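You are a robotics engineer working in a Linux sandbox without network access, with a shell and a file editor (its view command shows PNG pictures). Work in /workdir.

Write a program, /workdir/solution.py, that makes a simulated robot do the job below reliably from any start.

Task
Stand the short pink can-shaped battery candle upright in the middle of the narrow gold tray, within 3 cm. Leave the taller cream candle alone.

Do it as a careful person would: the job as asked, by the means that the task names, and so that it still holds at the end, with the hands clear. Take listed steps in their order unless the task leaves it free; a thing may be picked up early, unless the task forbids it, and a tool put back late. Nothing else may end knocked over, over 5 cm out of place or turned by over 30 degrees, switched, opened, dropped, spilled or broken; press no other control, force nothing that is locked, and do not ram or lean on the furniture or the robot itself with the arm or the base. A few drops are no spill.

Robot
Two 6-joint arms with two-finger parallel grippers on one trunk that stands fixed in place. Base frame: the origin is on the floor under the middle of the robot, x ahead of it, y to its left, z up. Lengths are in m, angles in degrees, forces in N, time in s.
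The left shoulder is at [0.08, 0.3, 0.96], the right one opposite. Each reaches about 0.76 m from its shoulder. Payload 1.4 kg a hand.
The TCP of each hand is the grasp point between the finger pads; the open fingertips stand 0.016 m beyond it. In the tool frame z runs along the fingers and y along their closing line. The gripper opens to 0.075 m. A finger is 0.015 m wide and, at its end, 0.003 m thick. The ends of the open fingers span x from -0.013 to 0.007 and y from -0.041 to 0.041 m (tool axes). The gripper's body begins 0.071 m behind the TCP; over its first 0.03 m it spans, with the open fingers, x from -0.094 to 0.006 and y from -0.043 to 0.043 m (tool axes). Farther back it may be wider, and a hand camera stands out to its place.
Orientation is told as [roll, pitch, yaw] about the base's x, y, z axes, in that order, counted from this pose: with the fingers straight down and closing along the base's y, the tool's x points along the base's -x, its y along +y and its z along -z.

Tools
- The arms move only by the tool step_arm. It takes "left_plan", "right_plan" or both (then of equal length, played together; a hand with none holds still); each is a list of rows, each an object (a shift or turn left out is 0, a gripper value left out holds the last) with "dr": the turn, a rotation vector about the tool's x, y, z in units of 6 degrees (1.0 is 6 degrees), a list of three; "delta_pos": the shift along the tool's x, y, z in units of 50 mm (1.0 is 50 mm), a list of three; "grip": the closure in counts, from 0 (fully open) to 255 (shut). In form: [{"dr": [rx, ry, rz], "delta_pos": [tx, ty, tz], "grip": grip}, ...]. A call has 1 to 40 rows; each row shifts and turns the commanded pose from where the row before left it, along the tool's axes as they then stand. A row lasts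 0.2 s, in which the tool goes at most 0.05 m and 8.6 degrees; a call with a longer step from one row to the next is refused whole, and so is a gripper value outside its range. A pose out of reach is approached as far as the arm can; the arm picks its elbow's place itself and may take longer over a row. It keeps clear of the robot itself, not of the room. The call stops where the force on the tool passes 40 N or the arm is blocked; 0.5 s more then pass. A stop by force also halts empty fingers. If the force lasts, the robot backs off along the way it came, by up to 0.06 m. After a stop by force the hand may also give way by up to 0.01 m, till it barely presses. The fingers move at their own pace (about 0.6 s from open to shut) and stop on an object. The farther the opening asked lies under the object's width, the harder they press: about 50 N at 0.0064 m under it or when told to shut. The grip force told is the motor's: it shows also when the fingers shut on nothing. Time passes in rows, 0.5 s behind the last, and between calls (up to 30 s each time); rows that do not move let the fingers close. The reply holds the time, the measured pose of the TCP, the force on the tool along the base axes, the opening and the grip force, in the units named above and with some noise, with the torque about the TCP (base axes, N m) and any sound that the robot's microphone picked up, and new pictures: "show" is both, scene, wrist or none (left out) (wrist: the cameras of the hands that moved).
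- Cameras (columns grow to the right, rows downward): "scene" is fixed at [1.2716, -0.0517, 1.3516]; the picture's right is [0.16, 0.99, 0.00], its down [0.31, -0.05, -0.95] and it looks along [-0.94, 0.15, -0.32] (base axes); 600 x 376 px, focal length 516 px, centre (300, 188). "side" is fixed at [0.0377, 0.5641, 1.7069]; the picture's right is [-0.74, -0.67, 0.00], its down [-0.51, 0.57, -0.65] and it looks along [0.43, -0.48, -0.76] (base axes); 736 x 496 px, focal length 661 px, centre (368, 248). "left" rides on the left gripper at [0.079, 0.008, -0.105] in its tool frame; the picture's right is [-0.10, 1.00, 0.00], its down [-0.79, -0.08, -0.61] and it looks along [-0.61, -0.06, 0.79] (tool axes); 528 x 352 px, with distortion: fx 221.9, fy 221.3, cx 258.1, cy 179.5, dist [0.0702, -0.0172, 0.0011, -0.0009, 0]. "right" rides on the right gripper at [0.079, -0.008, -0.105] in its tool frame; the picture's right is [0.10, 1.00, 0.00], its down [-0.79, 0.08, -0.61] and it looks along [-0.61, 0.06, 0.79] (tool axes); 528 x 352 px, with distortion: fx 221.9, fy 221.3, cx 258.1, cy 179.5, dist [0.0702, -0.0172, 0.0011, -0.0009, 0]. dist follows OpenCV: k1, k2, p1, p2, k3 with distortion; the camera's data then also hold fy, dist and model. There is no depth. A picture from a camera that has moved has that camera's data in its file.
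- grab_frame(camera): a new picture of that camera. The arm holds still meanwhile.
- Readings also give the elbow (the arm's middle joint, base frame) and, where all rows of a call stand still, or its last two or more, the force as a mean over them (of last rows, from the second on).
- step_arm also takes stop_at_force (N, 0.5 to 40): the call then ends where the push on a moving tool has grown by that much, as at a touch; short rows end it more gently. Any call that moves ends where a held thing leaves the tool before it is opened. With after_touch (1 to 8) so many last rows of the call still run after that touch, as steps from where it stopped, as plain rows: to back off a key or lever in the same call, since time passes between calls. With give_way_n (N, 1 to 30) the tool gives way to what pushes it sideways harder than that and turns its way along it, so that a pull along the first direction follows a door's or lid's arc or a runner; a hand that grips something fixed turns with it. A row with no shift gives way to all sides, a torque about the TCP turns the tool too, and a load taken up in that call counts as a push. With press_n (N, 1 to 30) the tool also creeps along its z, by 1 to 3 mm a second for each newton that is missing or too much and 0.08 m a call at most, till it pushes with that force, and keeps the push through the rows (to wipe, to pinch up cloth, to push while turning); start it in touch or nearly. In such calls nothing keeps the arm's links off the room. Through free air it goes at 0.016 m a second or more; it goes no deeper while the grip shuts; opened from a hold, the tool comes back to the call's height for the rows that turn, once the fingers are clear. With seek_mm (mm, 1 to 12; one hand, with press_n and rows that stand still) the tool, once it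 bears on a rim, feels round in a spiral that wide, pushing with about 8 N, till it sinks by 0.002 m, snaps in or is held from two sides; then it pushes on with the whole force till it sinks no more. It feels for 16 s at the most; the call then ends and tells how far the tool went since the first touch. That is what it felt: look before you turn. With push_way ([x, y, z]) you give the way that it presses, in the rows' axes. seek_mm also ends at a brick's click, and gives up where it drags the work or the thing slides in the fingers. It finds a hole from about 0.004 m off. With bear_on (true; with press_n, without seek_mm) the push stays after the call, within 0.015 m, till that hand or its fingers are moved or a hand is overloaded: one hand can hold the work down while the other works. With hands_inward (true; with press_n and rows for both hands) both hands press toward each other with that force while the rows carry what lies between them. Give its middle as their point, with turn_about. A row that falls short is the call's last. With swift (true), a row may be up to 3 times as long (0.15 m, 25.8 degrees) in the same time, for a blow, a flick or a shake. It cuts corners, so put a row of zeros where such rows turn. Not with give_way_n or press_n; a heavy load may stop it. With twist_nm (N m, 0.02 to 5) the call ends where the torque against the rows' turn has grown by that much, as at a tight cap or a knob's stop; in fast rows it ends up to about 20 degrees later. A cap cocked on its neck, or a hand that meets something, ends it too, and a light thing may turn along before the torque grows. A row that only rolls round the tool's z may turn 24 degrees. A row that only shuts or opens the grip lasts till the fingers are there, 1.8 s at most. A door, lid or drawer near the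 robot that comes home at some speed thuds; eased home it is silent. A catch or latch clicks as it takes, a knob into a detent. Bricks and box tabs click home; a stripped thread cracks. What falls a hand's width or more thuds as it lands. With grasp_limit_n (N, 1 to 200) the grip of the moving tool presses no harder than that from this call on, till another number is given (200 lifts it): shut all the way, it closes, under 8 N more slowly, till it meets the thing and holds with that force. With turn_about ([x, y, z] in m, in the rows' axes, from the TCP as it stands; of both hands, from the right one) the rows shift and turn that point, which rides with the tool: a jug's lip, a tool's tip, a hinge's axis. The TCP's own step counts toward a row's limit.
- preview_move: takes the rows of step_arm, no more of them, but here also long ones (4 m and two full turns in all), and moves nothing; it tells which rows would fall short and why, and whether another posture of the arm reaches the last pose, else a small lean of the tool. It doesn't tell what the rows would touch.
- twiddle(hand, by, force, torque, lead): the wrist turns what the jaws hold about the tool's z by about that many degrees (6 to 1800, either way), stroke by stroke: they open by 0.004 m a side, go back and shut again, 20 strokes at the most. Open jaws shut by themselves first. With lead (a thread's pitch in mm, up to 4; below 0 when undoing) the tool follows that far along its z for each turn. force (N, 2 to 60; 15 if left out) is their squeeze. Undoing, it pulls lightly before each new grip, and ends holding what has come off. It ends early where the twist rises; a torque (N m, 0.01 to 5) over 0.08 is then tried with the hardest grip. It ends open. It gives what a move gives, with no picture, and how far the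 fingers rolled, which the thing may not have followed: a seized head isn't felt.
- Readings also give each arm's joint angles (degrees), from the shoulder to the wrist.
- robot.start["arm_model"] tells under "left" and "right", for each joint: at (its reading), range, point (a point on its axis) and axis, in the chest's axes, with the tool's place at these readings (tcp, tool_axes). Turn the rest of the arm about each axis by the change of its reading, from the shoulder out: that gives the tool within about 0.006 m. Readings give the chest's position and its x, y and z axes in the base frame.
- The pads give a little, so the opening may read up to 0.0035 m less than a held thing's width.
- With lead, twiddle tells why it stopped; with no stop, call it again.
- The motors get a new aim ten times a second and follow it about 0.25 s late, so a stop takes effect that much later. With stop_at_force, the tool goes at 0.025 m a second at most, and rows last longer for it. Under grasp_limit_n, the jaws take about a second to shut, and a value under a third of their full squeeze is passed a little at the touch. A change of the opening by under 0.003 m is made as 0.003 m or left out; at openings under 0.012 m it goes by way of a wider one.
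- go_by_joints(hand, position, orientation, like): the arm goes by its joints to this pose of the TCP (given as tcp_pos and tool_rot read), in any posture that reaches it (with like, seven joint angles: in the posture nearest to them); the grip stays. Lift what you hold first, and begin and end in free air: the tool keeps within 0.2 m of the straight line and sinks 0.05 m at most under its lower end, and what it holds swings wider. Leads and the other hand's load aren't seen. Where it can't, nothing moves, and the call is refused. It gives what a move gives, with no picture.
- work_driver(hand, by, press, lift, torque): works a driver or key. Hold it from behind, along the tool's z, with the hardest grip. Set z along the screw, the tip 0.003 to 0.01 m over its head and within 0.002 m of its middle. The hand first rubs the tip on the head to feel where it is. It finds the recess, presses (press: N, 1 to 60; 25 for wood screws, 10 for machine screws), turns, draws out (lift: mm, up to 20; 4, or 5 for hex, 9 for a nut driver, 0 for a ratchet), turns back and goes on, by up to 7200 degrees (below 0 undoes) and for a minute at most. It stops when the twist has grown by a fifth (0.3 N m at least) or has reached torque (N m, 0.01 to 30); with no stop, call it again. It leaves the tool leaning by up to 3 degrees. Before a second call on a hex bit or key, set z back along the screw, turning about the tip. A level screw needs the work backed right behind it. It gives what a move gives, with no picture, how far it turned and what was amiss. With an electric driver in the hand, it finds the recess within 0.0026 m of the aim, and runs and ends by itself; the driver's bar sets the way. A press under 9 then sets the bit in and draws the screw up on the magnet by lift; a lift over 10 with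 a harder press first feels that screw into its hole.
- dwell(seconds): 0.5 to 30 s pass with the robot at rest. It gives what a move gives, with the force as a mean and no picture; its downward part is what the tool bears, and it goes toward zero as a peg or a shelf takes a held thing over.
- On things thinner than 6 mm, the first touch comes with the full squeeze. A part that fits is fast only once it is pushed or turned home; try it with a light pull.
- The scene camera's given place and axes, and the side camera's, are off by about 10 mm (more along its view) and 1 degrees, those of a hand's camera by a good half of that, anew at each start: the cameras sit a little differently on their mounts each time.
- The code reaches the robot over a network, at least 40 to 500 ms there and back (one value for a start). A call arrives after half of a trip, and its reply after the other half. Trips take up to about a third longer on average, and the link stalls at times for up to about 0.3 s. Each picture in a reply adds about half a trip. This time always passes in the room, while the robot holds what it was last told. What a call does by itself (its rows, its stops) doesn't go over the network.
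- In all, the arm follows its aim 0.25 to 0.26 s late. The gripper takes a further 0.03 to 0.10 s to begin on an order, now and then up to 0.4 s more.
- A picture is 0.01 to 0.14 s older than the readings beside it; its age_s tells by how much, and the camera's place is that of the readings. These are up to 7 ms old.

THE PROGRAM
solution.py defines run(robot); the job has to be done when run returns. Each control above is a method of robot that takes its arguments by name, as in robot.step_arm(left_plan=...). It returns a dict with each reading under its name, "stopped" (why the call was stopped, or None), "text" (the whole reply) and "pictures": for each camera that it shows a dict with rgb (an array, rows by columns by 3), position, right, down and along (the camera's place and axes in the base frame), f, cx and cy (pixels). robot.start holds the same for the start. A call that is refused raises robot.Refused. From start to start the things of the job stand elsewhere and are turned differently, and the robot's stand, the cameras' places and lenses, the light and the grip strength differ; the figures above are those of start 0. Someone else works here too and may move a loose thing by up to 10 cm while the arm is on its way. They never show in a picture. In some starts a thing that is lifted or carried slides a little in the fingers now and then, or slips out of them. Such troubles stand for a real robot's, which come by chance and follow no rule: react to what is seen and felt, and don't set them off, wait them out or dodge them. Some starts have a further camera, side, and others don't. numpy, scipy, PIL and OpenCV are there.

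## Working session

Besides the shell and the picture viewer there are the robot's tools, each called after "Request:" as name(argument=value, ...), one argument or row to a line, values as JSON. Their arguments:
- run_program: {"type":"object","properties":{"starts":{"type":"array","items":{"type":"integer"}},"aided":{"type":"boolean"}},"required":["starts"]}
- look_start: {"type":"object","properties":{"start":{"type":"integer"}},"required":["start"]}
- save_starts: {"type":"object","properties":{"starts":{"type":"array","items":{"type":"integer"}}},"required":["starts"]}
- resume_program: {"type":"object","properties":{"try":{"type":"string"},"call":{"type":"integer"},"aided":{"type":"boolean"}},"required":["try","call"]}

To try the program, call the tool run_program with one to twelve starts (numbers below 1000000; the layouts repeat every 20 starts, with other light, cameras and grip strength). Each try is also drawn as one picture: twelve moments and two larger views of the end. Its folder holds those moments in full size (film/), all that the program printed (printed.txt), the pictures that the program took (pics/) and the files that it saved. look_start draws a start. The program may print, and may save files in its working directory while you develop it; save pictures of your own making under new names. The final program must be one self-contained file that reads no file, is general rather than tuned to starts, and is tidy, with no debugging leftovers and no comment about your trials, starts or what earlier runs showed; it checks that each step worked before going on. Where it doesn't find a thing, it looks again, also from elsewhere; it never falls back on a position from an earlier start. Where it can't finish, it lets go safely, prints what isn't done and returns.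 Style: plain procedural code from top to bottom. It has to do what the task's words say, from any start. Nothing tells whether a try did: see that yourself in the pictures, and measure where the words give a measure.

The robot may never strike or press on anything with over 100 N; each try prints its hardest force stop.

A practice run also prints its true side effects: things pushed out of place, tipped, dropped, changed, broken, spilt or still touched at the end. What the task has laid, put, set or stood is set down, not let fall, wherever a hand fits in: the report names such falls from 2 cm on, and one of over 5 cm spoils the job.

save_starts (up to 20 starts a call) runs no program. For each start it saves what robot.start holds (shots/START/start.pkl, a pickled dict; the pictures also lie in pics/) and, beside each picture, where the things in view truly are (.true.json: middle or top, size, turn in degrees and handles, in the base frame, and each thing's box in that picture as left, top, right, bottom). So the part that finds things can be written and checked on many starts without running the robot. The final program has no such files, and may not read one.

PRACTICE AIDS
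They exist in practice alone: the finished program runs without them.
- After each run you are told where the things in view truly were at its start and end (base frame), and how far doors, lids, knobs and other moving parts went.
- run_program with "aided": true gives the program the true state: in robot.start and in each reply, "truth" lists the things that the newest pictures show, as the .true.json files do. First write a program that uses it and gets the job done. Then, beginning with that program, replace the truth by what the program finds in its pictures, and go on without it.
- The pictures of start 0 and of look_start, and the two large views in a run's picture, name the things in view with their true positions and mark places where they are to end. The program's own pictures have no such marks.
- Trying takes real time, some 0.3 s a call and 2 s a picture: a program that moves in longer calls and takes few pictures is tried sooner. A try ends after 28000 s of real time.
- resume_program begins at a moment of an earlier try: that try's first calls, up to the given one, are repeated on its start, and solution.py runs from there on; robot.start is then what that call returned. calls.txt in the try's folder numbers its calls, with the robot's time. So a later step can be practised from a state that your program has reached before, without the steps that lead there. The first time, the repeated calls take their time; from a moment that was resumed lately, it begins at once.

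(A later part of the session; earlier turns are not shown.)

```bash
cd /workdir && ls -la . dev && wc -l dev/see.py dev/act.py dev/spy.py && cat dev/build.sh && cat dev/see.py
```

```text
.:
total 72
drwxr-xr-x  7 agent agent  4096 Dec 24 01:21 .
drwxr-xr-x 22 root  root   4096 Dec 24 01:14 ..
drwxr-xr-x  2 agent agent  4096 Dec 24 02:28 dev
drwxr-xr-x  2 agent agent  4096 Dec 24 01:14 pics
drwxr-xr-x 33 agent agent  4096 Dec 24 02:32 runs
drwxr-xr-x 42 agent agent  4096 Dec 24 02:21 shots
-rw-r--r--  1 agent agent 42890 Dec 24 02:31 solution.py
drwxr-xr-x  3 agent agent  4096 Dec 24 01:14 start0

dev:
total 11224
drwxr-xr-x 2 agent agent    4096 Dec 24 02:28 .
drwxr-xr-x 7 agent agent    4096 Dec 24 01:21 ..
-rw-r--r-- 1 agent agent 1422789 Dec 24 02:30 a.png
-rw-r--r-- 1 agent agent   25416 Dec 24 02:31 act.py
-rw-r--r-- 1 agent agent   23493 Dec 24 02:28 act_v1.py
-rw-r--r-- 1 agent agent 3285475 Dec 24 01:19 b.png
-rw-r--r-- 1 agent agent    1045 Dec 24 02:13 brief.py
-rw-r--r-- 1 agent agent      94 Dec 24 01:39 build.sh
-rw-r--r-- 1 agent agent 3142054 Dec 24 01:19 c.png
-rw-r--r-- 1 agent agent    2000 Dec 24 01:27 col.py
-rw-r--r-- 1 agent agent 3461865 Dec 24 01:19 d.png
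-rw-r--r-- 1 agent agent    1232 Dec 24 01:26 hand.py
-rw-r--r-- 1 agent agent     443 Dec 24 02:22 maps.py
-rw-r--r-- 1 agent agent     740 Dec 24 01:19 mont.py
-rw-r--r-- 1 agent agent   15407 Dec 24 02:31 see.py
-rw-r--r-- 1 agent agent   13205 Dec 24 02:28 see_v1.py
-rw-r--r-- 1 agent agent     920 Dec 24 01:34 show.py
-rw-r--r-- 1 agent agent    2067 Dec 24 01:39 spy.py
-rw-r--r-- 1 agent agent     744 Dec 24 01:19 summ.py
-rw-r--r-- 1 agent agent     612 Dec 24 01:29 t2.py
-rw-r--r-- 1 agent agent    1417 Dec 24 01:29 t3.py
-rw-r--r-- 1 agent agent     811 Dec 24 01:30 t4.py
-rw-r--r-- 1 agent agent    1773 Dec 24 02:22 t_cal.py
-rw-r--r-- 1 agent agent    1176 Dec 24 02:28 t_cream.py
-rw-r--r-- 1 agent agent    1199 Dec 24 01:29 t_fixed.py
-rw-r--r-- 1 agent agent     709 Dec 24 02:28 t_one.py
-rw-r--r-- 1 agent agent    1293 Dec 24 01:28 tip.py
-rw-r--r-- 1 agent agent     564 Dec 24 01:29 viz.py
  298 dev/see.py
  508 dev/act.py
   70 dev/spy.py
  876 total
cd /workdir; cat dev/see.py dev/act.py dev/spy.py > solution.py; python3 -c "import solution"
from itertools import product

import cv2
import numpy as np
from scipy.ndimage import uniform_filter1d
from scipy.spatial.transform import Rotation

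UP = np.array([0.0, 0.0, 1.0])
COUNTER = 0.92
RADIUS = 0.036
# Upright prisms: half length, half width, corner radius, height, inset of the visible edge at foot and top.
SHAPES = {
    "tray": (0.125, 0.045, 0.006, 0.017, 0.0015, 0.003),
    "pink": (RADIUS, RADIUS, RADIUS, 0.0877, 0.0005, 0.0005),
    "cream": (RADIUS, RADIUS, RADIUS, 0.122, 0.0005, 0.0005),
}
CELL = 0.004
GRID = np.stack(np.meshgrid(np.arange(0.1, 1.0, CELL), np.arange(-0.72, 0.72, CELL), indexing="ij"), -1)
# The edge of an open finger as its camera sees it, in the tool frame.
FINGER = np.array([[-17.6, 37.5, 4.3], [-7.4, 37.5, 14.3], [3, 37.5, 16], [3, 40.2, 16], [3, 44.3, -10], [3, 48, -19]]) / 1000
HAND_EDGE = np.vstack([[-0.044, 0.0375, -0.031], FINGER, [[0.004, 0.061, -0.04], [0, 0.07, -0.06], [-0.02, 0.052, -0.088]]])


def turn(rotvec):
    return Rotation.from_rotvec(rotvec).as_matrix()


def rotvec_of(matrix):
    return Rotation.from_matrix(matrix).as_rotvec()


def unit(v):
    return v / np.maximum(np.linalg.norm(v, axis=-1, keepdims=True), 1e-9)


def ramp(x, zero, one):
    return np.clip((x - zero) / (one - zero), 0, 1)


def tool_pose(reading, side):
    tilt = Rotation.from_euler("xyz", reading[side + "_tool_rot"], degrees=True).as_matrix()
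    return np.array(reading[side + "_tcp_pos"]), tilt @ np.diag([-1.0, 1.0, -1.0])


def project(view, points):
    d = (points - view["position"]) @ view["axes"]
    ahead = d[..., 2:] > 0.01
    x, y = np.moveaxis(np.where(ahead, np.clip(d[..., :2] / np.maximum(d[..., 2:], 0.01), -3, 3), 3), -1, 0)
    k1, k2, p1, p2, k3 = view["dist"]
    r2 = np.minimum(x * x + y * y, 3)
    gain = 1 + r2 * (k1 + r2 * (k2 + r2 * k3))
    u = x * gain + 2 * p1 * x * y + p2 * (r2 + 2 * x * x)
    v = y * gain + 2 * p2 * x * y + p1 * (r2 + 2 * y * y)
    return np.stack([u, v], -1) * view["focal"] + view["centre"]


def sample(image, pixels):
    return cv2.remap(image, pixels.astype(np.float32), None, cv2.INTER_LINEAR)


def counter_colour_in(view, colour):
    """The counter's colour, which tells the camera's cast. Where the counter is overexposed, the grey hand tells it."""
    middle = GRID[(abs(GRID - [0.6, 0.0]) < [0.15, 0.35]).all(-1)][None, ::3]
    seen = sample(colour, project(view, np.insert(middle, 2, COUNTER, -1)))[0]
    seen = seen[seen[:, 2] > 0]
    wood = seen[(seen[:, 1] > 0.15) & (seen[:, 2] > np.percentile(seen[:, 2], 40))]
    if len(wood) > 50 and np.median(wood[:, 0] + wood[:, 2]) < np.log(250):
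        return np.median(wood, 0)
    low = colour[-110:, 110:-110]
    return low[low[..., 2] <= np.median(low[..., 2])].mean(0) + [0.035, 0.115, 1.85]


def make_view(picture, counter_colour=None, pivot=None):
    """A picture with its geometry and, for each kind of thing, how well each pixel has its colour."""
    rgb = picture["rgb"].astype(np.float32)
    view = {
        "position": np.array(picture["position"]),
        "axes": turn(rotvec_of(np.array([picture["right"], picture["down"], picture["along"]]).T)),
        "focal": np.array([picture["f"], picture.get("fy", picture["f"])]),
        "centre": np.array([picture["cx"], picture["cy"]]),
        "dist": picture.get("dist", np.zeros(5)),
        "rgb": cv2.GaussianBlur(rgb, (0, 0), 0.7),
        "glare": (rgb[..., 1] > 250).mean() > 0.27,
    }
    view["pivot"] = view["position"] if pivot is None else pivot
    rgb = cv2.GaussianBlur(rgb, (0, 0), 0.9)
    r, g, b = np.moveaxis(np.log(rgb + 4), -1, 0)
    colour = np.dstack([r - g, g - b, g])
    view["counter_colour"] = counter_colour_in(view, colour) if counter_colour is None else counter_colour
    red, yellow, light = np.moveaxis(colour - np.float32(view["counter_colour"]), -1, 0)
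    clipped = ramp(rgb[..., 0], 245, 252) * ramp(rgb[..., 1], 250, 242)
    bleached = clipped * ramp(yellow, -0.21, -0.17) * ramp(yellow - 0.08 * view["glare"], -0.03, -0.07)
    rosy = red - 0.5 * np.maximum(yellow, 0) - 0.5 * np.maximum(-0.18 - yellow, 0)
    view["pink"] = np.maximum(ramp(rosy, 0.04, 0.12) * ramp(yellow, 0.3, 0.12) * ramp(light, -2.3, -1.9), bleached)
    view["tray"] = ramp(yellow, 0.05, 0.35) * ramp(red, -0.1, -0.02)
    view["brown"] = 0.5 * ramp(light, -0.2, -0.9) * ramp(yellow, -0.08, -0.02) * ramp(red, -0.02, 0.04)
    view["cream"] = ramp(abs(red), 0.13, 0.08) * ramp(abs(yellow), 0.2, 0.13) * ramp(light, -0.95, -0.75)
    view["fingers"] = ramp(light + np.maximum(red, 0) + np.maximum(yellow, 0), -0.5, -1.3)
    down, right = np.gradient(g)
    grain = np.dstack([down ** 2 - right ** 2, -2 * down * right]) / (down ** 2 + right ** 2 + 0.015 ** 2)[..., None]
    view["grain"] = cv2.GaussianBlur(grain, (0, 0), 1.2)
    edges = cv2.GaussianBlur(ramp(np.hypot(down, right), 0.008, 0.03), (0, 0), 1.2)
    view["bare"] = np.float32((abs(red) < 0.09) & (abs(yellow) < 0.13) & (light > -0.45) & (edges < 0.4))
    view["clear"] = np.ones_like(light)
    return view


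def without(view, polygon):
    """The view with a polygon of pixels marked as hidden."""
    corners = [np.round(polygon).astype(np.int32)]
    clear = cv2.polylines(cv2.fillPoly(view["clear"].copy(), corners, 0), corners, True, 0, 2)
    return dict(view, clear=clear, **{kind: view[kind] * clear for kind in SHAPES})


def prism_outline(shape, eye):
    """Points on the silhouette of a prism seen from eye, with their tangents and outward directions."""
    a, b, radius, height, foot_inset, top_inset = shape
    angles = np.radians(np.arange(2.5, 360, 5))
    normals = np.stack([np.cos(angles), np.sin(angles), 0 * angles], -1)
    corners = np.sign(normals) * [a - radius, b - radius, 0] + radius * normals
    closed = np.vstack([corners, corners[:1]])
    length = np.append(0, np.cumsum(np.linalg.norm(np.diff(closed, axis=0), axis=1)))
    at = np.linspace(0, length[-1], int(length[-1] / 0.003), endpoint=False)
    ring = np.stack([np.interp(at, length, c) for c in closed.T], -1)
    along = unit(np.roll(ring, -1, 0) - np.roll(ring, 1, 0))
    out = np.cross(along, UP)
    facing = ((eye - ring) * out).sum(1) > 0
    parts = []
    for z, sign, inset, face_seen in ((0, -1, foot_inset, eye[2] < 0), (height, 1, top_inset, eye[2] > height)):
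        k = facing != face_seen
        parts.append(np.hstack([ring[k] + z * UP - inset * out[k], along[k], out[k] + sign * UP]))
    slope = ((eye - corners) * normals).sum(1)
    for i in np.flatnonzero((slope > 0) != np.roll(slope > 0, 1)):
        j = i if abs(slope[i]) < abs(slope[i - 1]) else i - 1
        parts.append([[*(corners[j] + z * UP), *UP, *normals[j]] for z in np.arange(0.003, height - 0.002, 0.003)])
    return np.split(np.vstack(parts), 3, axis=1)


def finger_outline():
    rows = []
    for mirror in ([1, 1, 1], [1, -1, 1]):
        outward = [[0, -1, 0], [0, -1, 0], [0, 0, 1], [0, 1, 0], [0, 1, 0]]
        for p, q, out in zip(FINGER * mirror, FINGER[1:] * mirror, np.multiply(outward, mirror)):
            rows += [[*(p + t * (q - p)), *unit(q - p), *out] for t in np.linspace(0.2, 0.8, 6)]
    return np.split(np.array(rows), 3, axis=1)


# A state has 12 numbers: the foot and the turn of a thing, then the camera's error in turn and in place.
def corrected(view, state):
    error = turn(state[6:9])
    return dict(view, position=view["pivot"] + state[9:] + error @ (view["position"] - view["pivot"]), axes=error @ view["axes"])


def pixels_of(view, state, points):
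    return project(corrected(view, state), state[:3] + points @ turn(state[3:6]).T)


def outline_in_view(view, kind, state):
    eye = (corrected(view, state)["position"] - state[:3]) @ turn(state[3:6])
    points, along, out = finger_outline() if kind == "fingers" else prism_outline(SHAPES[kind], eye)
    if kind == "pink" and view["glare"] and eye[2] > SHAPES[kind][3]:
        points, along, out = (part[out[:, 2] <= 0] for part in (points, along, out))  # its top is bleached white
    pixels = pixels_of(view, state, points)
    normal = unit(pixels_of(view, state, points + 1e-4 * along) - pixels)[:, ::-1] * [1, -1]
    normal *= np.sign(((pixels_of(view, state, points + 1e-4 * out) - pixels) * normal).sum(1))[:, None]
    return points, pixels, normal


def find_edges(view, kind, pixels, normal, reach):
    """Along each normal: the offset of the thing's edge, how clear it is, and whether the place is in view."""
    steps = np.arange(-reach - 3, reach + 3.1, 0.5)
    at = pixels[:, None] + steps[:, None] * normal[:, None]
    like = uniform_filter1d([sample(view[name], at) for name in (["tray", "brown"] if kind == "tray" else [kind])], 5)
    clear = sample(view["clear"], at)
    clear = np.minimum(clear[:, :-12], clear[:, 12:])
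    slope = np.linalg.norm(np.gradient(sample(view["rgb"], at), axis=1), axis=2)[:, 6:-6] * 2
    inside, outside = like[..., 2:-10], like[..., 10:-2]
    contrast = inside[0] * ramp(slope, 2, 10) if kind == "cream" else np.maximum(inside - outside, 0).max(0)
    steps = steps[6:-6]
    score = np.minimum(contrast, 0.6) ** 2 * slope * np.exp(-0.5 * (steps / reach) ** 2)
    if kind == "fingers":
        clear = np.ones_like(clear)
    best = np.argmax((score * clear)[:, 1:-1], axis=1) + 1
    rows = np.arange(len(pixels))
    low, top, high = (score[rows, best + k] for k in (-1, 0, 1))
    offset = steps[best] + 0.25 * np.clip((high - low) / np.maximum(2 * top - low - high, 1e-6), -1, 1)
    in_view = clear[:, len(steps) // 2] > 0.5
    return offset, ramp(contrast[rows, best], 0.1, 0.4) * clear[rows, best], in_view


def fit_outline(view, kind, prior, spread, guess=None, reaches=(12, 8, 6, 4, 3, 3)):
    """Pulls the thing's outline onto the edges in the picture, starting from what is known (prior, spread)."""
    state = np.array(prior if guess is None else guess)
    known = np.linalg.inv(spread)
    for reach in reaches:
        points, pixels, normal = outline_in_view(view, kind, state)
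        offset, weight, in_view = find_edges(view, kind, pixels, normal, reach)
        slopes = np.stack([((pixels_of(view, state + d, points) - pixels) * normal).sum(1) for d in 1e-5 * np.eye(12)], 1) / 1e-5
        step = np.zeros(12)
        for scale in np.linspace(reach / 2, max(reach / 6, 0.7), 4):
            trust = weight / (1 + ((offset - slopes @ step) / scale) ** 2) ** 2 / 1.5 ** 2
            total = known + slopes.T @ (slopes * trust[:, None])
            step = np.linalg.solve(total, slopes.T @ (trust * offset) + known @ (prior - state))
        state = state + step
    hits = weight * (abs(offset - slopes @ step) < 1.5) * in_view
    return {
        "state": state,
        "spread": np.linalg.inv(total),
        "match": hits.sum() / max(in_view.sum(), 32),
        "share": hits.mean(),
        "in_view": in_view.mean(),
        "surprise": np.sqrt((state - prior) @ known @ (state - prior)),
    }


def top_down(view, name, height):
    return sample(view[name], project(view, np.insert(GRID, 2, COUNTER + height, -1)))


def shape_distance(shape, offset, yaw):
    """Distance on the counter from a prism's wall (negative inside) of points at offset from its middle."""
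    a, b, radius = shape[:3]
    d = abs(offset @ turn(yaw * UP)[:2, :2]) - [a - radius, b - radius]
    return np.linalg.norm(np.maximum(d, 0), axis=-1) + np.minimum(d.max(-1), 0) - radius


def colour_scores(view, kind, yaws):
    """For each turn and each place on the counter: how well the thing's colour fills its wall and ends beyond it."""
    shape = SHAPES[kind]
    inside = np.mean([top_down(view, kind, share * shape[3]) for share in ([0.5] if kind == "tray" else [0.2, 0.5, 0.8, 1.0])], 0)
    outside = np.minimum(top_down(view, kind, 0), top_down(view, kind, shape[3]))
    half = int((shape[0] + 0.025) / CELL)
    offset = np.moveaxis(np.mgrid[-half:half + 1, -half:half + 1], 0, -1) * CELL
    scores = []
    for yaw in yaws:
        d = shape_distance(shape, offset, yaw)
        wall, around = (d > -0.007) & (d < 0.001), (d > 0.006) & (d < 0.02)
        scores.append(cv2.filter2D(inside, -1, wall / wall.sum()) - cv2.filter2D(outside, -1, around / around.sum()))
    return scores


def edge_scores(view, kind):
    """For each place on the counter: how well the picture's edges run along the outline of a candle standing there."""
    toward = unit(view["position"][:2] - GRID)
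    across = toward[..., ::-1] * [-1, 1]
    half = [(angle, 0) for angle in np.radians([-90, -45, 0, 45])] + [(np.pi / 2, share) for share in (0, 0.25, 0.5, 0.75)]
    corners = [project(view, np.insert(GRID + RADIUS * (np.cos(angle) * toward + np.sin(angle) * across), 2, COUNTER + share * SHAPES[kind][3], -1))
               for angle, share in half + [(angle + np.pi, 1 - share) for angle, share in half]]
    score = 0
    for p, q in zip(corners, corners[1:] + corners[:1]):
        x, y = np.moveaxis(unit(q - p), -1, 0)
        score += np.clip((sample(view["grain"], (p + q) / 2) * np.dstack([x * x - y * y, 2 * x * y])).sum(-1), -0.1, 0.4)
    return [score * np.mean([top_down(view, kind, share * SHAPES[kind][3]) for share in (0.2, 0.5, 0.8)], 0)]


def rough_places(view, kind, count=5):
    """The places and turns on the counter at which the thing fits best."""
    yaws = np.radians(np.arange(0, 180, 4)) if kind == "tray" else [0.0]
    scores = edge_scores(view, kind) if kind == "cream" else colour_scores(view, kind, yaws)
    best = np.max(scores, 0) * (np.hypot(GRID[..., 0] - 0.06, abs(GRID[..., 1]) - 0.3) < 0.78) * (GRID[..., 0] > 0.25)
    places = []
    for _ in range(count):
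        i, j = np.unravel_index(np.argmax(best), best.shape)
        places.append([*GRID[i, j], COUNTER, 0, 0, yaws[np.argmax([s[i, j] for s in scores])]])
        best[np.linalg.norm(GRID - GRID[i, j], axis=-1) < 0.03] = -1
    return np.array(places)


def spread_of(*sigmas):
    return np.diag(np.square(np.maximum(np.concatenate([np.broadcast_to(s, 3) for s in sigmas]), 1e-5)))


def merit(fit):
    return fit["share"] + fit["match"] - 0.01 * fit["surprise"] ** 2


def prior_at(kind, place, sigma, camera, tilt=0):
    """State and spread for a thing standing near place, keeping what is known of the camera's error."""
    spread = spread_of([sigma, sigma, 0.003 * (kind == "pink") + RADIUS * tilt], [tilt, tilt, 5 * sigma * (kind == "tray")], 0, 0)
    spread[6:, 6:] = camera["spread"][6:, 6:]
    return np.append(place[:6], camera["state"][6:]), spread


def search(view, kind, camera):
    """Fits of the thing at the likeliest places of the whole counter, the best first."""
    places = rough_places(corrected(view, camera["state"]), kind)
    return sorted((fit_outline(view, kind, *prior_at(kind, place, 0.05, camera)) for place in places), key=merit, reverse=True)


def fit_fingers(view, tcp, axes):
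    prior = np.concatenate([tcp, rotvec_of(axes), np.zeros(6)])
    view = dict(view, pivot=view["position"])
    _, pixels, normal = outline_in_view(view, "fingers", prior)
    shifts = np.moveaxis(np.mgrid[-26:27, -26:27], 0, -1).reshape(-1, 1, 2)
    score = (sample(view["fingers"], pixels + shifts - 2 * normal) - sample(view["fingers"], pixels + shifts + 5 * normal)).sum(1)
    guess = prior.copy()
    guess[9:] = -view["axes"][:, :2] @ (shifts[np.argmax(score), 0] / view["focal"]) * 0.14
    return fit_outline(view, "fingers", prior, spread_of(0, 0, 0.008, 0.006), guess, reaches=(8, 6, 4, 3, 3, 3))
```

```bash
cd /workdir && cat dev/act.py && cat dev/spy.py
```

```text
SIDES = {"left": 1, "right": -1}
# Heights of the carried candle's foot: low enough that it stays in the fingers if it slides down to what is under it.
OVER_COUNTER = 0.017
OVER_RIM = 0.029
# Asks for an opening a centimetre under the candle's width: a full squeeze, yet emptied fingers can't reach its button.
GRIP = 44
TRAY_FLOOR = 0.004
FLAME = 0.025
# Poses of a raised hand: degrees turned inward, distance from the arm's base, height over it, degrees of lean.
LOOKOUTS = [(25, 0.26, 0.22, 40), (0, 0.3, 0.18, 30), (50, 0.3, 0.22, 42)]
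PARKED = (-35, 0.26, 0.22, 40)
# Outermost points of one half of the hand, its camera and its wrist, in the tool frame.
HALF_HAND = np.array([
    [0, 41, 16], [4, 50, -20], [4, 68, -50], [-35, 68, -45], [-75, 68, -45], [-94, 43, -85], [6, 43, -85], [30, 8, -120],
    [60, 10, -120], [90, 20, -100], [104, 20, -118], [-20, 22, -140], [-20, 22, -190], [-20, 35, -240],
]) / 1000
HAND = np.vstack([HALF_HAND, HALF_HAND * [1, -1, 1]])
# Stages of the way in: how far the TCP is before and over the grasp, its greatest lean, and the errors allowed there.
STAGES = [
    (0.14, 0.14, 46, [0.06, 0.05, 0.05]),
    (0.11, 0.06, 56, [0.02, 0.02, 0.02]),
    (0.06, 0.003, 66, [0.01, 0.004, 0.008]),
    (0.036, 0, 66, [0.005, 0.0015, 0.005]),
    (0.024, 0, 66, [0.005, 0.0012, 0.004]),
    (0, 0, 66, [0.005, 0.003, 0.005]),
]


def base_of(side):
    return np.array([0.06, 0.3 * SIDES[side], 0.96])


def heading_to(side, place):
    x, y = place[:2] - base_of(side)[:2]
    return np.arctan2(y, x)


def leaning(heading, lean):
    """Tool axes with the fingers leaning from straight down toward heading, and closing level."""
    return turn(heading * UP) @ turn([0, -lean, 0]) @ np.diag([-1.0, 1.0, -1.0])


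def before(place, heading, back, above):
    return place[:3] + [-back * np.cos(heading), -back * np.sin(heading), above]


def slack(side, tcp, axes):
    """How much farther the arm could stretch in this pose."""
    wrist = tcp + axes @ [-0.044, 0, -0.167] - base_of(side)
    out = unit(wrist * [1, 1, 0])
    across = np.cross(UP, out)
    link = unit(axes[:, 2] - across * (across @ axes[:, 2]))
    return 0.516 - np.linalg.norm(wrist - 0.074 * link - 0.02 * out)


def gap_to(things, kind, points):
    """Distance of points from the tray or the cream candle."""
    if kind not in things:
        return np.ones(points.shape[:-1])
    beside = shape_distance(SHAPES[kind], points[..., :2] - things[kind][:2], things[kind][5])
    return np.maximum(beside, points[..., 2] - COUNTER - SHAPES[kind][3] - FLAME * (kind == "cream"))


def step(robot, arm, rows):
    reading = robot.step_arm(**{arm["side"] + "_plan": rows + [{}]})
    arm["tcp"], arm["axes"] = tool_pose(reading, arm["side"])
    arm["opening"] = reading[arm["side"] + "_grip_width"]
    r = reading; odd = [l for l in r["text"].split("\n") if "reach" in l or "heard" in l]  #DBG
    if r["stopped"] or odd: print("   !!", r["time"], r["stopped"], odd)  #DBG
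    arm["dbg"] = "w %.1f/%.0f q3 %.0f F %s" % (arm["opening"] * 1000, r[arm["side"] + "_finger_force"], r[arm["side"] + "_joint angles"][3], np.round(r[arm["side"] + "_wrist_force"]).astype(int))  #DBG
    return not reading["stopped"]


def true_pose(arm):
    return arm["tcp"] + arm["state"][9:], turn(arm["state"][6:9]) @ arm["axes"]


def move(robot, arm, tcp, axes=None, stride=0.03):
    """Takes the hand straight to a true pose, short of a stretched arm. False if it was stopped."""
    tcp = tcp - arm["state"][9:]
    axes = arm["axes"] if axes is None else turn(arm["state"][6:9]).T @ axes
    tcp = before(tcp, heading_to(arm["side"], tcp), max(0.008 - slack(arm["side"], tcp, axes), 0), 0)
    shift, spin = tcp - arm["tcp"], rotvec_of(arm["axes"].T @ axes)
    if np.linalg.norm(spin) < 0.014:
        spin = np.zeros(3)
    count = int(np.clip(np.ceil(max(np.linalg.norm(shift) / stride, np.linalg.norm(spin) / 0.1)), 1, 38))
    shifts = [shift @ arm["axes"] @ turn(spin * i / count) / count for i in range(count)]
    drift = np.sqrt(np.linalg.norm(shift) + 0.3 * np.linalg.norm(spin) + 0.005)
    if np.trace(arm["spread"][6:9, 6:9]) < 0.01:
        arm["spread"] = arm["spread"] + spread_of([0.001, 0.001, 0], 0, 0.05 * drift, 0.012 * drift)
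    return step(robot, arm, [{"delta_pos": (s / 0.05).tolist(), "dr": (np.degrees(spin) / count / 6).tolist()} for s in shifts])


def go_raised(robot, arm, inward, out, above, lean):
    heading = np.radians(-inward * SIDES[arm["side"]])
    tcp, axes = before(base_of(arm["side"]), heading, -out, above), leaning(heading, np.radians(lean))
    return move(robot, arm, tcp + arm["state"][9:], turn(arm["state"][6:9]) @ axes, 0.04)


def raise_arm(robot, side):
    tcp, axes = tool_pose(robot.start, side)
    arm = {"side": side, "tcp": tcp, "axes": axes, "counter_colour": None, "mounts": []}
    arm.update(state=np.zeros(12), spread=spread_of(0, 0, 0.06, 0.008))
    step(robot, arm, [{"grip": 0}])
    if tcp[2] < 1.0:
        move(robot, arm, np.array([tcp[0] - 0.02, tcp[1], 1.0]))
    move(robot, arm, np.array([min(tcp[0], 0.3), tcp[1], 1.14]), leaning(heading_to(side, tcp), np.radians(32)))
    go_raised(robot, arm, *PARKED)
    return arm


def hand_view(robot, arm, mask=True):
    """A new view from the hand's camera, its mount corrected by where the open fingers show."""
    picture = robot.grab_frame(camera=arm["side"])["pictures"][arm["side"]]
    view = make_view(picture, arm["counter_colour"], arm["tcp"])
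    arm["counter_colour"] = view["counter_colour"]
    if arm["opening"] > 0.074 and len(arm["mounts"]) < 5:
        fit = fit_fingers(view, arm["tcp"], arm["axes"])
        if fit["share"] > 0.75:
            arm["mounts"].append(fit["state"][6:].reshape(2, 3) @ arm["axes"])
        else: print("  fingers %.2f" % fit["share"], arm["side"])  #DBG
    if arm["mounts"]:
        spin, shift = np.median(arm["mounts"], 0) @ arm["axes"].T
        view.update(position=view["position"] + shift, axes=turn(spin) @ view["axes"])
    edge = arm["tcp"] + np.vstack([HAND_EDGE, HAND_EDGE[::-1] * [1, -1, 1]]) @ arm["axes"].T
    view["hand"] = project(view, edge)
    return without(view, view["hand"]) if mask else view


def fixed_views(robot, cameras):
    return [(make_view(robot.grab_frame(camera=name)["pictures"][name]), camera) for name, camera in cameras.items()]


def fuse(fits, size):
    """The mean of the fits' first numbers, each weighted by how sure it is."""
    weights = [np.linalg.inv(fit["spread"][:size, :size]) * merit(fit) ** 4 for fit in fits]
    return np.linalg.solve(sum(weights), sum(weight @ fit["state"][:size] for weight, fit in zip(weights, fits)))


def locate(views, kind):
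    """The place of a thing on which the views agree best, or None, and its fit in each view that shows it there."""
    found = [(fit, i) for i, (view, camera) in enumerate(views) for fit in search(view, kind, camera) if merit(fit) > 0.6]
    near = 0.06 if kind == "tray" else 0.04
    groups = [{i: fit for fit, i in reversed(found) if np.linalg.norm(fit["state"][:2] - seed["state"][:2]) < near} for seed, _ in found]
    support = [sum((merit(fit) / 2) ** 3 for fit in group.values()) for group in groups]
    for i, (view, camera) in enumerate(views): keep("locate", view, kind, groups[np.argmax(support)].get(i) if groups else None, camera)  #DBG
    if max(support, default=0) < 0.65:
        print("  no", kind, max(support, default=0))  #DBG
        return None, {}
    group = groups[np.argmax(support)]
    place = np.array([*fuse(group.values(), 2), COUNTER, 0, 0, max(group.values(), key=merit)["state"][5]])
    rival = max([u for u, (f, _) in zip(support, found) if np.linalg.norm(f["state"][:2] - place[:2]) > 0.13], default=0)  #DBG
    print("  ", kind, (place[:2] - true_places().get(kind, place)[:2]) * 1000, "support %.2f rival %.2f" % (max(support), rival), {i: round(float(merit(f)), 1) for i, f in group.items()})  #DBG
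    return place, group


def anchor(views, tray, fits):
    """Each camera that shows the tray well learns its own error from it."""
    for i, fit in fits.items():
        view, camera = views[i]
        if merit(fit) > 1.3:
            prior, spread = prior_at("tray", np.append(tray[:5], fit["state"][5]), 0.002, camera)
            fit = fit_outline(view, "tray", prior, spread, fit["state"], reaches=(4, 3, 3))
            camera.update(state=fit["state"], spread=fit["spread"])


def on_tray(things):
    return gap_to(things, "tray", things["pink"][:3]) < RADIUS


def pose_on_tray(views, place):
    """The pink candle's foot and tilt where it may be standing in the tray or leaning on its rim."""
    for _ in range(3):
        fits = [fit_outline(view, "pink", *prior_at("pink", place, 0.015, camera, 0.25)) for view, camera in views]
        fits = [fit for fit in fits if merit(fit) > 0.8]
        if fits:
            place = np.append(fuse(fits, 5), 0)
    print("  pose z %.1f tilt" % ((place[2] - COUNTER) * 1000), np.degrees(place[3:5]), true_places().get("tilt"), [round(float(merit(f)), 1) for f in fits])  #DBG
    return place


def survey(robot, arms, cameras):
    """Where the tray and the two candles stand, looking again from elsewhere while one is missing."""
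    things = {}
    for lookout in LOOKOUTS:
        views = []
        for arm in arms.values():
            go_raised(robot, arm, *lookout)
            arm.update(counter_colour=None, state=np.zeros(12), spread=spread_of(0, 0, 0.06, 0.008))
            views.append((hand_view(robot, arm), arm))
            go_raised(robot, arm, *PARKED)
        for camera in cameras.values():
            camera.update(state=np.zeros(12), spread=spread_of(0, 0, 0.015, 0.007))
        views += fixed_views(robot, cameras)
        for kind in SHAPES:
            place, fits = locate(views, kind)
            if place is not None:
                things[kind] = place
            if kind == "tray":
                anchor(views, place, fits)
            elif kind == "pink" and fits and on_tray(things):
                things[kind] = pose_on_tray(views, place)
        if len(things) == len(SHAPES):
            break
    return things, views


def is_tilted(place):
    return np.linalg.norm(place[3:5]) > np.radians(6)


def stands_in_middle(things):
    off = things["pink"][:3] - things["tray"][:3] - TRAY_FLOOR * UP
    T = true_places()  #DBG
    if np.linalg.norm(off) < 0.1: print("  off", off * 1000, "true", (T["pink"][:3] - T["tray"][:3]) * 1000 if "tray" in T else "")  #DBG
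    return np.linalg.norm(off[:2]) < 0.02 and off[2] < 0.007 and not is_tilted(things["pink"])


def bare_spot(things, views):
    """A patch of bare counter on the candle's way that both arms reach well, or None."""
    room = np.zeros(GRID.shape[:2])
    for view, camera in views:
        bare = top_down(corrected(view, camera["state"]), "bare", 0) > 0.5
        room = np.maximum(room, cv2.distanceTransform(bare.astype(np.uint8), cv2.DIST_L2, 5) * CELL)
    points = np.insert(GRID, 2, COUNTER, -1)
    free = (room > 0.06) & (gap_to(things, "tray", points) > 0.075) & (gap_to(things, "cream", points) > 0.09)
    free &= GRID[..., 0] > min(things["pink"][0], things["tray"][0]) - 0.12
    reach = np.max([np.linalg.norm(GRID - base_of(side)[:2], axis=-1) for side in SIDES], 0)
    way = sum(np.linalg.norm(GRID - things[kind][:2], axis=-1) for kind in ("pink", "tray"))
    cost = np.maximum(reach, 0.55) + 0.15 * way - 0.5 * np.minimum(room, 0.08)
    return points[free][np.argmin(cost[free])] if free.any() else None


def plan_carry(side, start, goal, things):
    """How this arm best carries the candle from start to goal: leaning little, and clear of the other things."""
    best = {"cost": np.inf}
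    pulls = [0] if gap_to(things, "tray", start[:3]) < RADIUS else [0, 0.03, 0.08, 0.13]
    for swing_in, swing_out, pull in product(np.radians([0, -20, 20, -40, 40]), np.radians([0, -25, 25]), pulls):
        cost = 2 * (swing_in ** 2 + swing_out ** 2) + 10 * pull
        if cost >= best["cost"]:
            continue
        first, last = heading_to(side, start) + swing_in, heading_to(side, goal) + swing_out
        route = [(start, first, back, above) for back, above, _, _ in STAGES[:3]]
        route += [(start, first, 0, 0), (start, first, pull, OVER_COUNTER), (goal, last, 0, OVER_RIM), (goal, last, 0, 0), (goal, last, 0.1, 0.07)]
        for degrees in range(40, 65):
            lean, height = np.radians(degrees), np.interp(degrees, [55, 64], [0.061, 0.069])
            spare = min(slack(side, before(*stop) + height * UP, leaning(stop[1], lean)) for stop in route[3:6])
            if spare > 0.022:
                break
        corners = np.array([[*before(*stop), stop[1]] for stop in route])
        feet = np.linspace(corners[:-1], corners[1:], 10, axis=1).reshape(-1, 4)
        hand = np.array([foot[:3] + height * UP + HAND @ leaning(foot[3], lean).T for foot in feet])
        cream = min(gap_to(things, "cream", hand).min(), gap_to(things, "cream", feet[30:60, :3]).min() - RADIUS)
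        nearest = min(np.linalg.norm(place[:2] - base_of(side)[:2]) for place in (start, goal))
        faults = [(degrees - 48) / 10, (0.022 - spare) / 0.005, (0.035 - cream) / 0.012,
                  (0.025 - gap_to(things, "tray", hand).min()) / 0.01, (0.36 - nearest) / 0.04]
        cost += np.square(np.maximum(faults, 0)).sum()
        if cost < best["cost"] and spare > 0 and cream > 0:
            best = {"cost": cost, "side": side, "goal": goal, "lean": lean, "height": height, "swings": (swing_in, swing_out), "pull": pull}
            best["cream"] = cream  #DBG
    return best


def plan_next(things, views):
    """The next carry: straight into the tray, or to a spot on the counter where the other arm takes over."""
    def cheapest(start, goal):
        return min((plan_carry(side, start, goal, things) for side in SIDES), key=lambda plan: plan["cost"])

    plan = dict(cheapest(things["pink"], things["tray"]), into_tray=True)
    spot = bare_spot(things, views) if plan["cost"] > 1 else None
    if spot is not None and np.linalg.norm(spot - things["pink"][:3]) > 0.03:
        first = cheapest(things["pink"], spot)
        if first["cost"] + cheapest(spot, things["tray"])["cost"] + 1 < plan["cost"]:
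            return dict(first, into_tray=False)
    return plan if np.isfinite(plan["cost"]) else None


def follow(arm, view, kind):
    """Updates the followed thing's place and the hand's error from a view. False if the thing isn't seen there."""
    if sample(view["clear"], outline_in_view(view, kind, arm["state"])[1][None]).sum() < 35:
        arm["fit"] = "unseen"  #DBG
        return False
    fit = fit_outline(view, kind, arm["state"], arm["spread"])
    if fit["match"] < 0.8:
        guesses = np.random.default_rng(0).multivariate_normal(arm["state"], arm["spread"], 8)
        fit = max([fit] + [fit_outline(view, kind, arm["state"], arm["spread"], guess, (24, 16, 12, 8, 5, 3, 3)) for guess in guesses], key=merit)
    keep("follow", view, kind, fit, arm)  #DBG
    arm["fit"] = "m%.2f v%.2f u%.1f" % (fit["match"], fit["in_view"], fit["surprise"])  #DBG
    if fit["match"] < 0.45 or fit["surprise"] > 5:
        print("   lost", kind, arm["fit"])  #DBG
        return False
    arm.update(state=fit["state"], spread=fit["spread"])
    return True


def reach_around(robot, arm, plan, place):
    """Steers the open fingers round the candle by the hand's camera. False if it isn't there or they don't get round."""
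    arm["state"], arm["spread"] = prior_at("pink", place, 0.015, arm, 0.06 * is_tilted(place))
    heading = heading_to(arm["side"], place) + plan["swings"][0]
    frame = turn(heading * UP)

    def aim(back, above):
        return before(arm["state"][:3] + plan["height"] * turn(arm["state"][3:6])[:, 2], heading, back, above)

    stage = 0
    for _ in range(30):
        back, above, greatest_lean, allowed = STAGES[stage]
        sideways, outward, _ = arm["state"][3:6] @ frame
        lean = plan["lean"] - arm["state"][6:9] @ frame[:, 1] - min(outward, 0)
        lean = min(lean, max(plan["lean"] + 0.02, np.radians(55)), np.radians(greatest_lean))
        if not move(robot, arm, aim(back, above), turn(sideways * frame[:, 0]) @ leaning(heading, lean), 0.03 if stage < 2 else 0.008):
            return False
        if not follow(arm, hand_view(robot, arm, mask=stage < 3), "pink") or np.linalg.norm(arm["state"][:2] - place[:2]) > 0.04:
            return False
        error = (aim(back, above) - true_pose(arm)[0]) @ frame
        print(" in", stage, error * 1000, "E", np.degrees(arm["state"][6:9] @ frame), arm["fit"], "est-true", (arm["state"][:3] - true_places().get("pink", place)[:3]) @ frame * 1000, arm["dbg"])  #DBG
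        if (abs(error) < allowed).all() and (stage < 2 or arm["mounts"]):
            stage += 1
        elif back == 0 and (error[0] > 0.008 or abs(error[1]) > allowed[1]):
            stage = 2
        if stage == len(STAGES):
            return True
    return False


def holding(arm):
    return 0.067 < arm["opening"] < 0.0738


def grasp(robot, arm):
    tcp, axes = true_pose(arm)
    arm["held"] = (arm["state"][:3] - tcp) @ axes, axes.T
    step(robot, arm, [{"grip": GRIP}, {}])
    return holding(arm)


def held_foot(arm, axes=None):
    """The middle of the held candle's foot, at the height of its lowest edge; with axes, if the hand were turned so."""
    tcp, now = true_pose(arm)
    axes = now if axes is None else axes
    return tcp + axes @ arm["held"][0] - RADIUS * np.linalg.norm((axes @ arm["held"][1])[:2, 2]) * UP


def grip_height(arm):
    return -arm["held"][0] @ arm["held"][1][:, 2]


def check_hold(robot, arm):
    """Measures how the candle sits in the fingers. Gives the view past it, or None if it is gone."""
    if not holding(arm):
        return None
    view = hand_view(robot, arm, mask=False)
    axes = arm["axes"] @ arm["held"][1]
    fits = []
    for slide in (0, 0.01, -0.01, 0.02, 0.03, 0.04):
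        prior = np.concatenate([arm["tcp"] + arm["axes"] @ arm["held"][0] - slide * axes[:, 2], rotvec_of(axes), np.zeros(6)])
        fits.append(fit_outline(view, "pink", prior, spread_of(0.006, 0.06, 0, 0)))
        if fits[-1]["match"] > 0.75:
            break
    fit = max(fits, key=merit)
    keep("held", view, "pink", fit, arm)  #DBG
    arm["hfit"] = "h%.2f" % fit["match"]  #DBG
    if fit["match"] > 0.4:
        arm["held"] = (fit["state"][:3] - arm["tcp"]) @ arm["axes"], arm["axes"].T @ turn(fit["state"][3:6])
    outline = cv2.convexHull(outline_in_view(view, "pink", fit["state"])[1].astype(np.float32))[:, 0]
    return without(without(view, view["hand"]), outline)


def heading_of(axes):
    return np.arctan2(-axes[0, 1], axes[1, 1])


def move_foot(robot, arm, foot, heading=None, stride=0.009):
    """Takes the held candle's foot to a place. With a heading, the hand turns that way and rights the candle as far as it can."""
    tcp, axes = true_pose(arm)
    if heading is not None:
        axes = turn(np.cross(axes @ arm["held"][1][:, 2], UP)) @ axes
        axes = turn((heading - heading_of(axes)) * UP) @ axes
        axes = turn(max(np.arccos(-axes[2, 2]) - np.radians(66), 0) * axes[:, 1]) @ axes
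    return move(robot, arm, tcp + foot - held_foot(arm, axes), axes, stride)


def watch_tray(robot, arm, view, cameras):
    """Follows the tray past the held candle, and searches for it with all cameras if that fails. True if the hand sees it."""
    if follow(arm, view, "tray"):
        return True
    place, _ = locate(fixed_views(robot, cameras) + [(view, arm)], "tray")
    if place is not None:
        arm["state"], arm["spread"] = prior_at("tray", place, 0.015, arm)
    return place is not None and follow(arm, view, "tray")


def report(tag, arm, heading):  #DBG
    T = true_places(); frame = turn(arm["state"][3:6])  #DBG
    true = (T["pink"][:3] - T["tray"][:3]) @ frame * 1000 if "tray" in T else ""  #DBG
    print(tag, "grip %.1f" % (grip_height(arm) * 1000), arm["hfit"], "foot", (held_foot(arm) - arm["state"][:3]) @ frame * 1000, "true", true, T.get("tilt"), arm["fit"], arm["dbg"])  #DBG


def carry(robot, arm, plan, things, cameras):
    """Carries the candle in short hops, checking the hold and the tray after each.

    Tells where it may be set down: "tray" over the tray's middle, else "here". None if it has left the fingers."""
    heading = heading_of(true_pose(arm)[1])
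    detour = before(held_foot(arm), heading, plan["pull"], 0)
    arm["state"], arm["spread"] = prior_at("tray", things["tray"], 0.015, arm)
    moved = move_foot(robot, arm, held_foot(arm) + (OVER_COUNTER + 0.015) * UP)
    for _ in range(50):
        view = check_hold(robot, arm)
        if view is None:
            return None
        seen = watch_tray(robot, arm, view, cameras)
        report(" go", arm, heading)  #DBG
        things["tray"] = arm["state"][:6].copy()
        foot = held_foot(arm)
        rim_gap = shape_distance(SHAPES["tray"], foot[:2] - things["tray"][:2], things["tray"][5]) - RADIUS
        if rim_gap > 0.005 + 0.01 * (not seen) and (grip_height(arm) > plan["height"] + 0.012 or not moved):
            return "here"
        goal = things["tray"] if plan["into_tray"] else plan["goal"]
        if detour is not None and np.linalg.norm((detour - foot)[:2]) < 0.018:
            detour = None
        way = (goal if detour is None else detour)[:2] - foot[:2]
        if np.linalg.norm(way) < 0.006:
            return "tray" if plan["into_tray"] and seen else "here"
        hop = np.clip(min(rim_gap, gap_to(things, "cream", foot) - RADIUS + 0.01), 0.022, 0.045)
        height = OVER_RIM if rim_gap < hop + 0.015 else OVER_COUNTER
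        if foot[2] - COUNTER < (0.022 if rim_gap < hop else 0.004):
            hop = 0
        share = min(hop / np.linalg.norm(way), 1)
        if detour is None:
            heading += share * (heading_to(arm["side"], goal) + plan["swings"][1] - heading)
        moved = move_foot(robot, arm, np.append(foot[:2] + share * way, COUNTER + height), heading)
    return "here"


def lower(robot, arm, shift=None):
    """Lowers the candle till it bears on something: straight down, or in the tray at shift from its centre line.

    True if it got down to the counter or the tray's floor."""
    spot = np.append(held_foot(arm)[:2], COUNTER)
    stalls = 0
    for attempt in range(20):
        foot, height = held_foot(arm), arm["tcp"][2]
        across = turn(arm["state"][3:6])[:, 1]
        if shift is not None:
            spot = arm["state"][:3] + shift * across + TRAY_FLOOR * UP
        drop = np.clip((foot[2] - spot[2]) / 2, 0.005, 0.008)
        if shift is not None and attempt < 8 and 0.015 < foot[2] - spot[2] < 0.026 and abs((foot - spot) @ across) > 0.003:
            drop = 0
        move_foot(robot, arm, np.append(spot[:2], foot[2] - drop), stride=0.004)
        view = check_hold(robot, arm)
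        if view is None:
            return False
        follow(arm, view, "tray")
        report(" dn", arm, 0)  #DBG
        stalls = stalls + 1 if drop and height - arm["tcp"][2] < 0.35 * drop else 0
        if stalls > (shift is None) and held_foot(arm)[2] - spot[2] < 0.003 * min(stalls, 2):
            return True
        if stalls > 3:
            break
    return False


def set_in_tray(robot, arm):
    """Lowers the candle between the long rims, lifting it and trying beside that if it catches on one."""
    for shift in (0, 0.005, -0.005):
        if shift:
            move_foot(robot, arm, held_foot(arm) + OVER_RIM * UP)
        if lower(robot, arm, shift) or not holding(arm):
            return


def withdraw(robot, arm):
    """Opens the fingers, draws them off the candle, back and up, and parks the arm."""
    step(robot, arm, [{"grip": 0}, {}])
    tcp, axes = true_pose(arm)
    move(robot, arm, before(tcp, heading_of(axes), 0.035, 0.02), stride=0.006)
    move(robot, arm, before(tcp, heading_of(axes), 0.11, COUNTER + 0.17 - tcp[2]), stride=0.02)
    go_raised(robot, arm, *LOOKOUTS[0])
    go_raised(robot, arm, *PARKED)


def run(robot):
    arms = {side: raise_arm(robot, side) for side in SIDES}
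    cameras = {name: {} for name in ("scene", "side") if name in robot.start["pictures"]}
    for tries_left in range(12, -1, -1):
        things, views = survey(robot, arms, cameras)
        if "pink" not in things or "tray" not in things:
            print("Not done: the standing pink candle or the gold tray can't be found.")
            return
        if stands_in_middle(things):
            print("Done: the pink candle stands in the middle of the gold tray.")
            return
        plan = plan_next(things, views) if tries_left else None
        if plan is None:
            print("Not done: the pink candle can't be brought to the middle of the gold tray.")
            return
        print("PLAN", plan["side"], "tray" if plan["into_tray"] else plan["goal"] * 1000, "lean %.0f cost %.1f pull %.2f cream %.3f" % (np.degrees(plan["lean"]), plan["cost"], plan["pull"], plan["cream"]), np.degrees(plan["swings"]))  #DBG
        arm = arms[plan["side"]]
        go_raised(robot, arm, *LOOKOUTS[0])
        if reach_around(robot, arm, plan, things["pink"]) and grasp(robot, arm):
            where = carry(robot, arm, plan, things, cameras)
            if where == "tray":
                set_in_tray(robot, arm)
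            elif where == "here":
                lower(robot, arm)
        withdraw(robot, arm)


import pickle as _pickle, traceback as _tb
np.set_printoptions(precision=1, suppress=True, linewidth=250)
_KEPT, _TRUE, _LAST = [], {}, {}


def true_places():
    return dict(_TRUE)


def _note_truth(r):
    for t in r.get("truth") or []:
        if t["name"] == "battery candle":
            k = "pink" if max(t["size"]) < 0.13 else "cream"
        elif t["name"] == "gold candle tray":
            k = "tray"
        else:
            continue
        _TRUE[k] = np.array([*t["centre"][:2], t["centre"][2] - t["size"][2] / 2, 0, 0, np.radians(t["yaw"]) * (k == "tray")])
        if k == "pink":
            _TRUE["tilt"] = t["tilt"]


def keep(tag, view, kind, fit, cam):
    _KEPT.append(dict(cam=_pickle.loads(_pickle.dumps(cam)), tag=tag, kind=kind, fit=_pickle.loads(_pickle.dumps(fit)), true=true_places(), picture=view["_picture"], clear=view["clear"] > 0.5,
                      view={k: view[k] for k in ("position", "axes", "pivot", "counter_colour", "hand") if k in view}, reading=_LAST.get("r")))


_make_view = make_view


def make_view(picture, *a, **k):
    return dict(_make_view(picture, *a, **k), _picture=picture)


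class _Spy:
    def __init__(self, robot):
        self.robot, self.start, self.Refused = robot, robot.start, robot.Refused
        _note_truth(robot.start)

    def __getattr__(self, name):
        def call(**kw):
            r = getattr(self.robot, name)(**kw)
            _note_truth(r)
            if "left_tcp_pos" in r:
                _LAST["r"] = {k: v for k, v in r.items() if k not in ("pictures", "truth", "text")}
            return r
        return call


_run = run
_print = print
_LINES = []


def print(*a):
    _LINES.append(" ".join(("#%d " % (len(_KEPT) - 1) + " ".join(str(x) for x in a)).split()))


def run(robot):
    try:
        _run(_Spy(robot))
    except Exception:
        _LINES.append(_tb.format_exc())
        raise
    finally:
        _pickle.dump(_KEPT, open("log.pkl", "wb"))
        open("debug.txt", "w").write("\n".join(_LINES) + "\n")
        _print(_LINES[-1][-200:] if _LINES else "")
```

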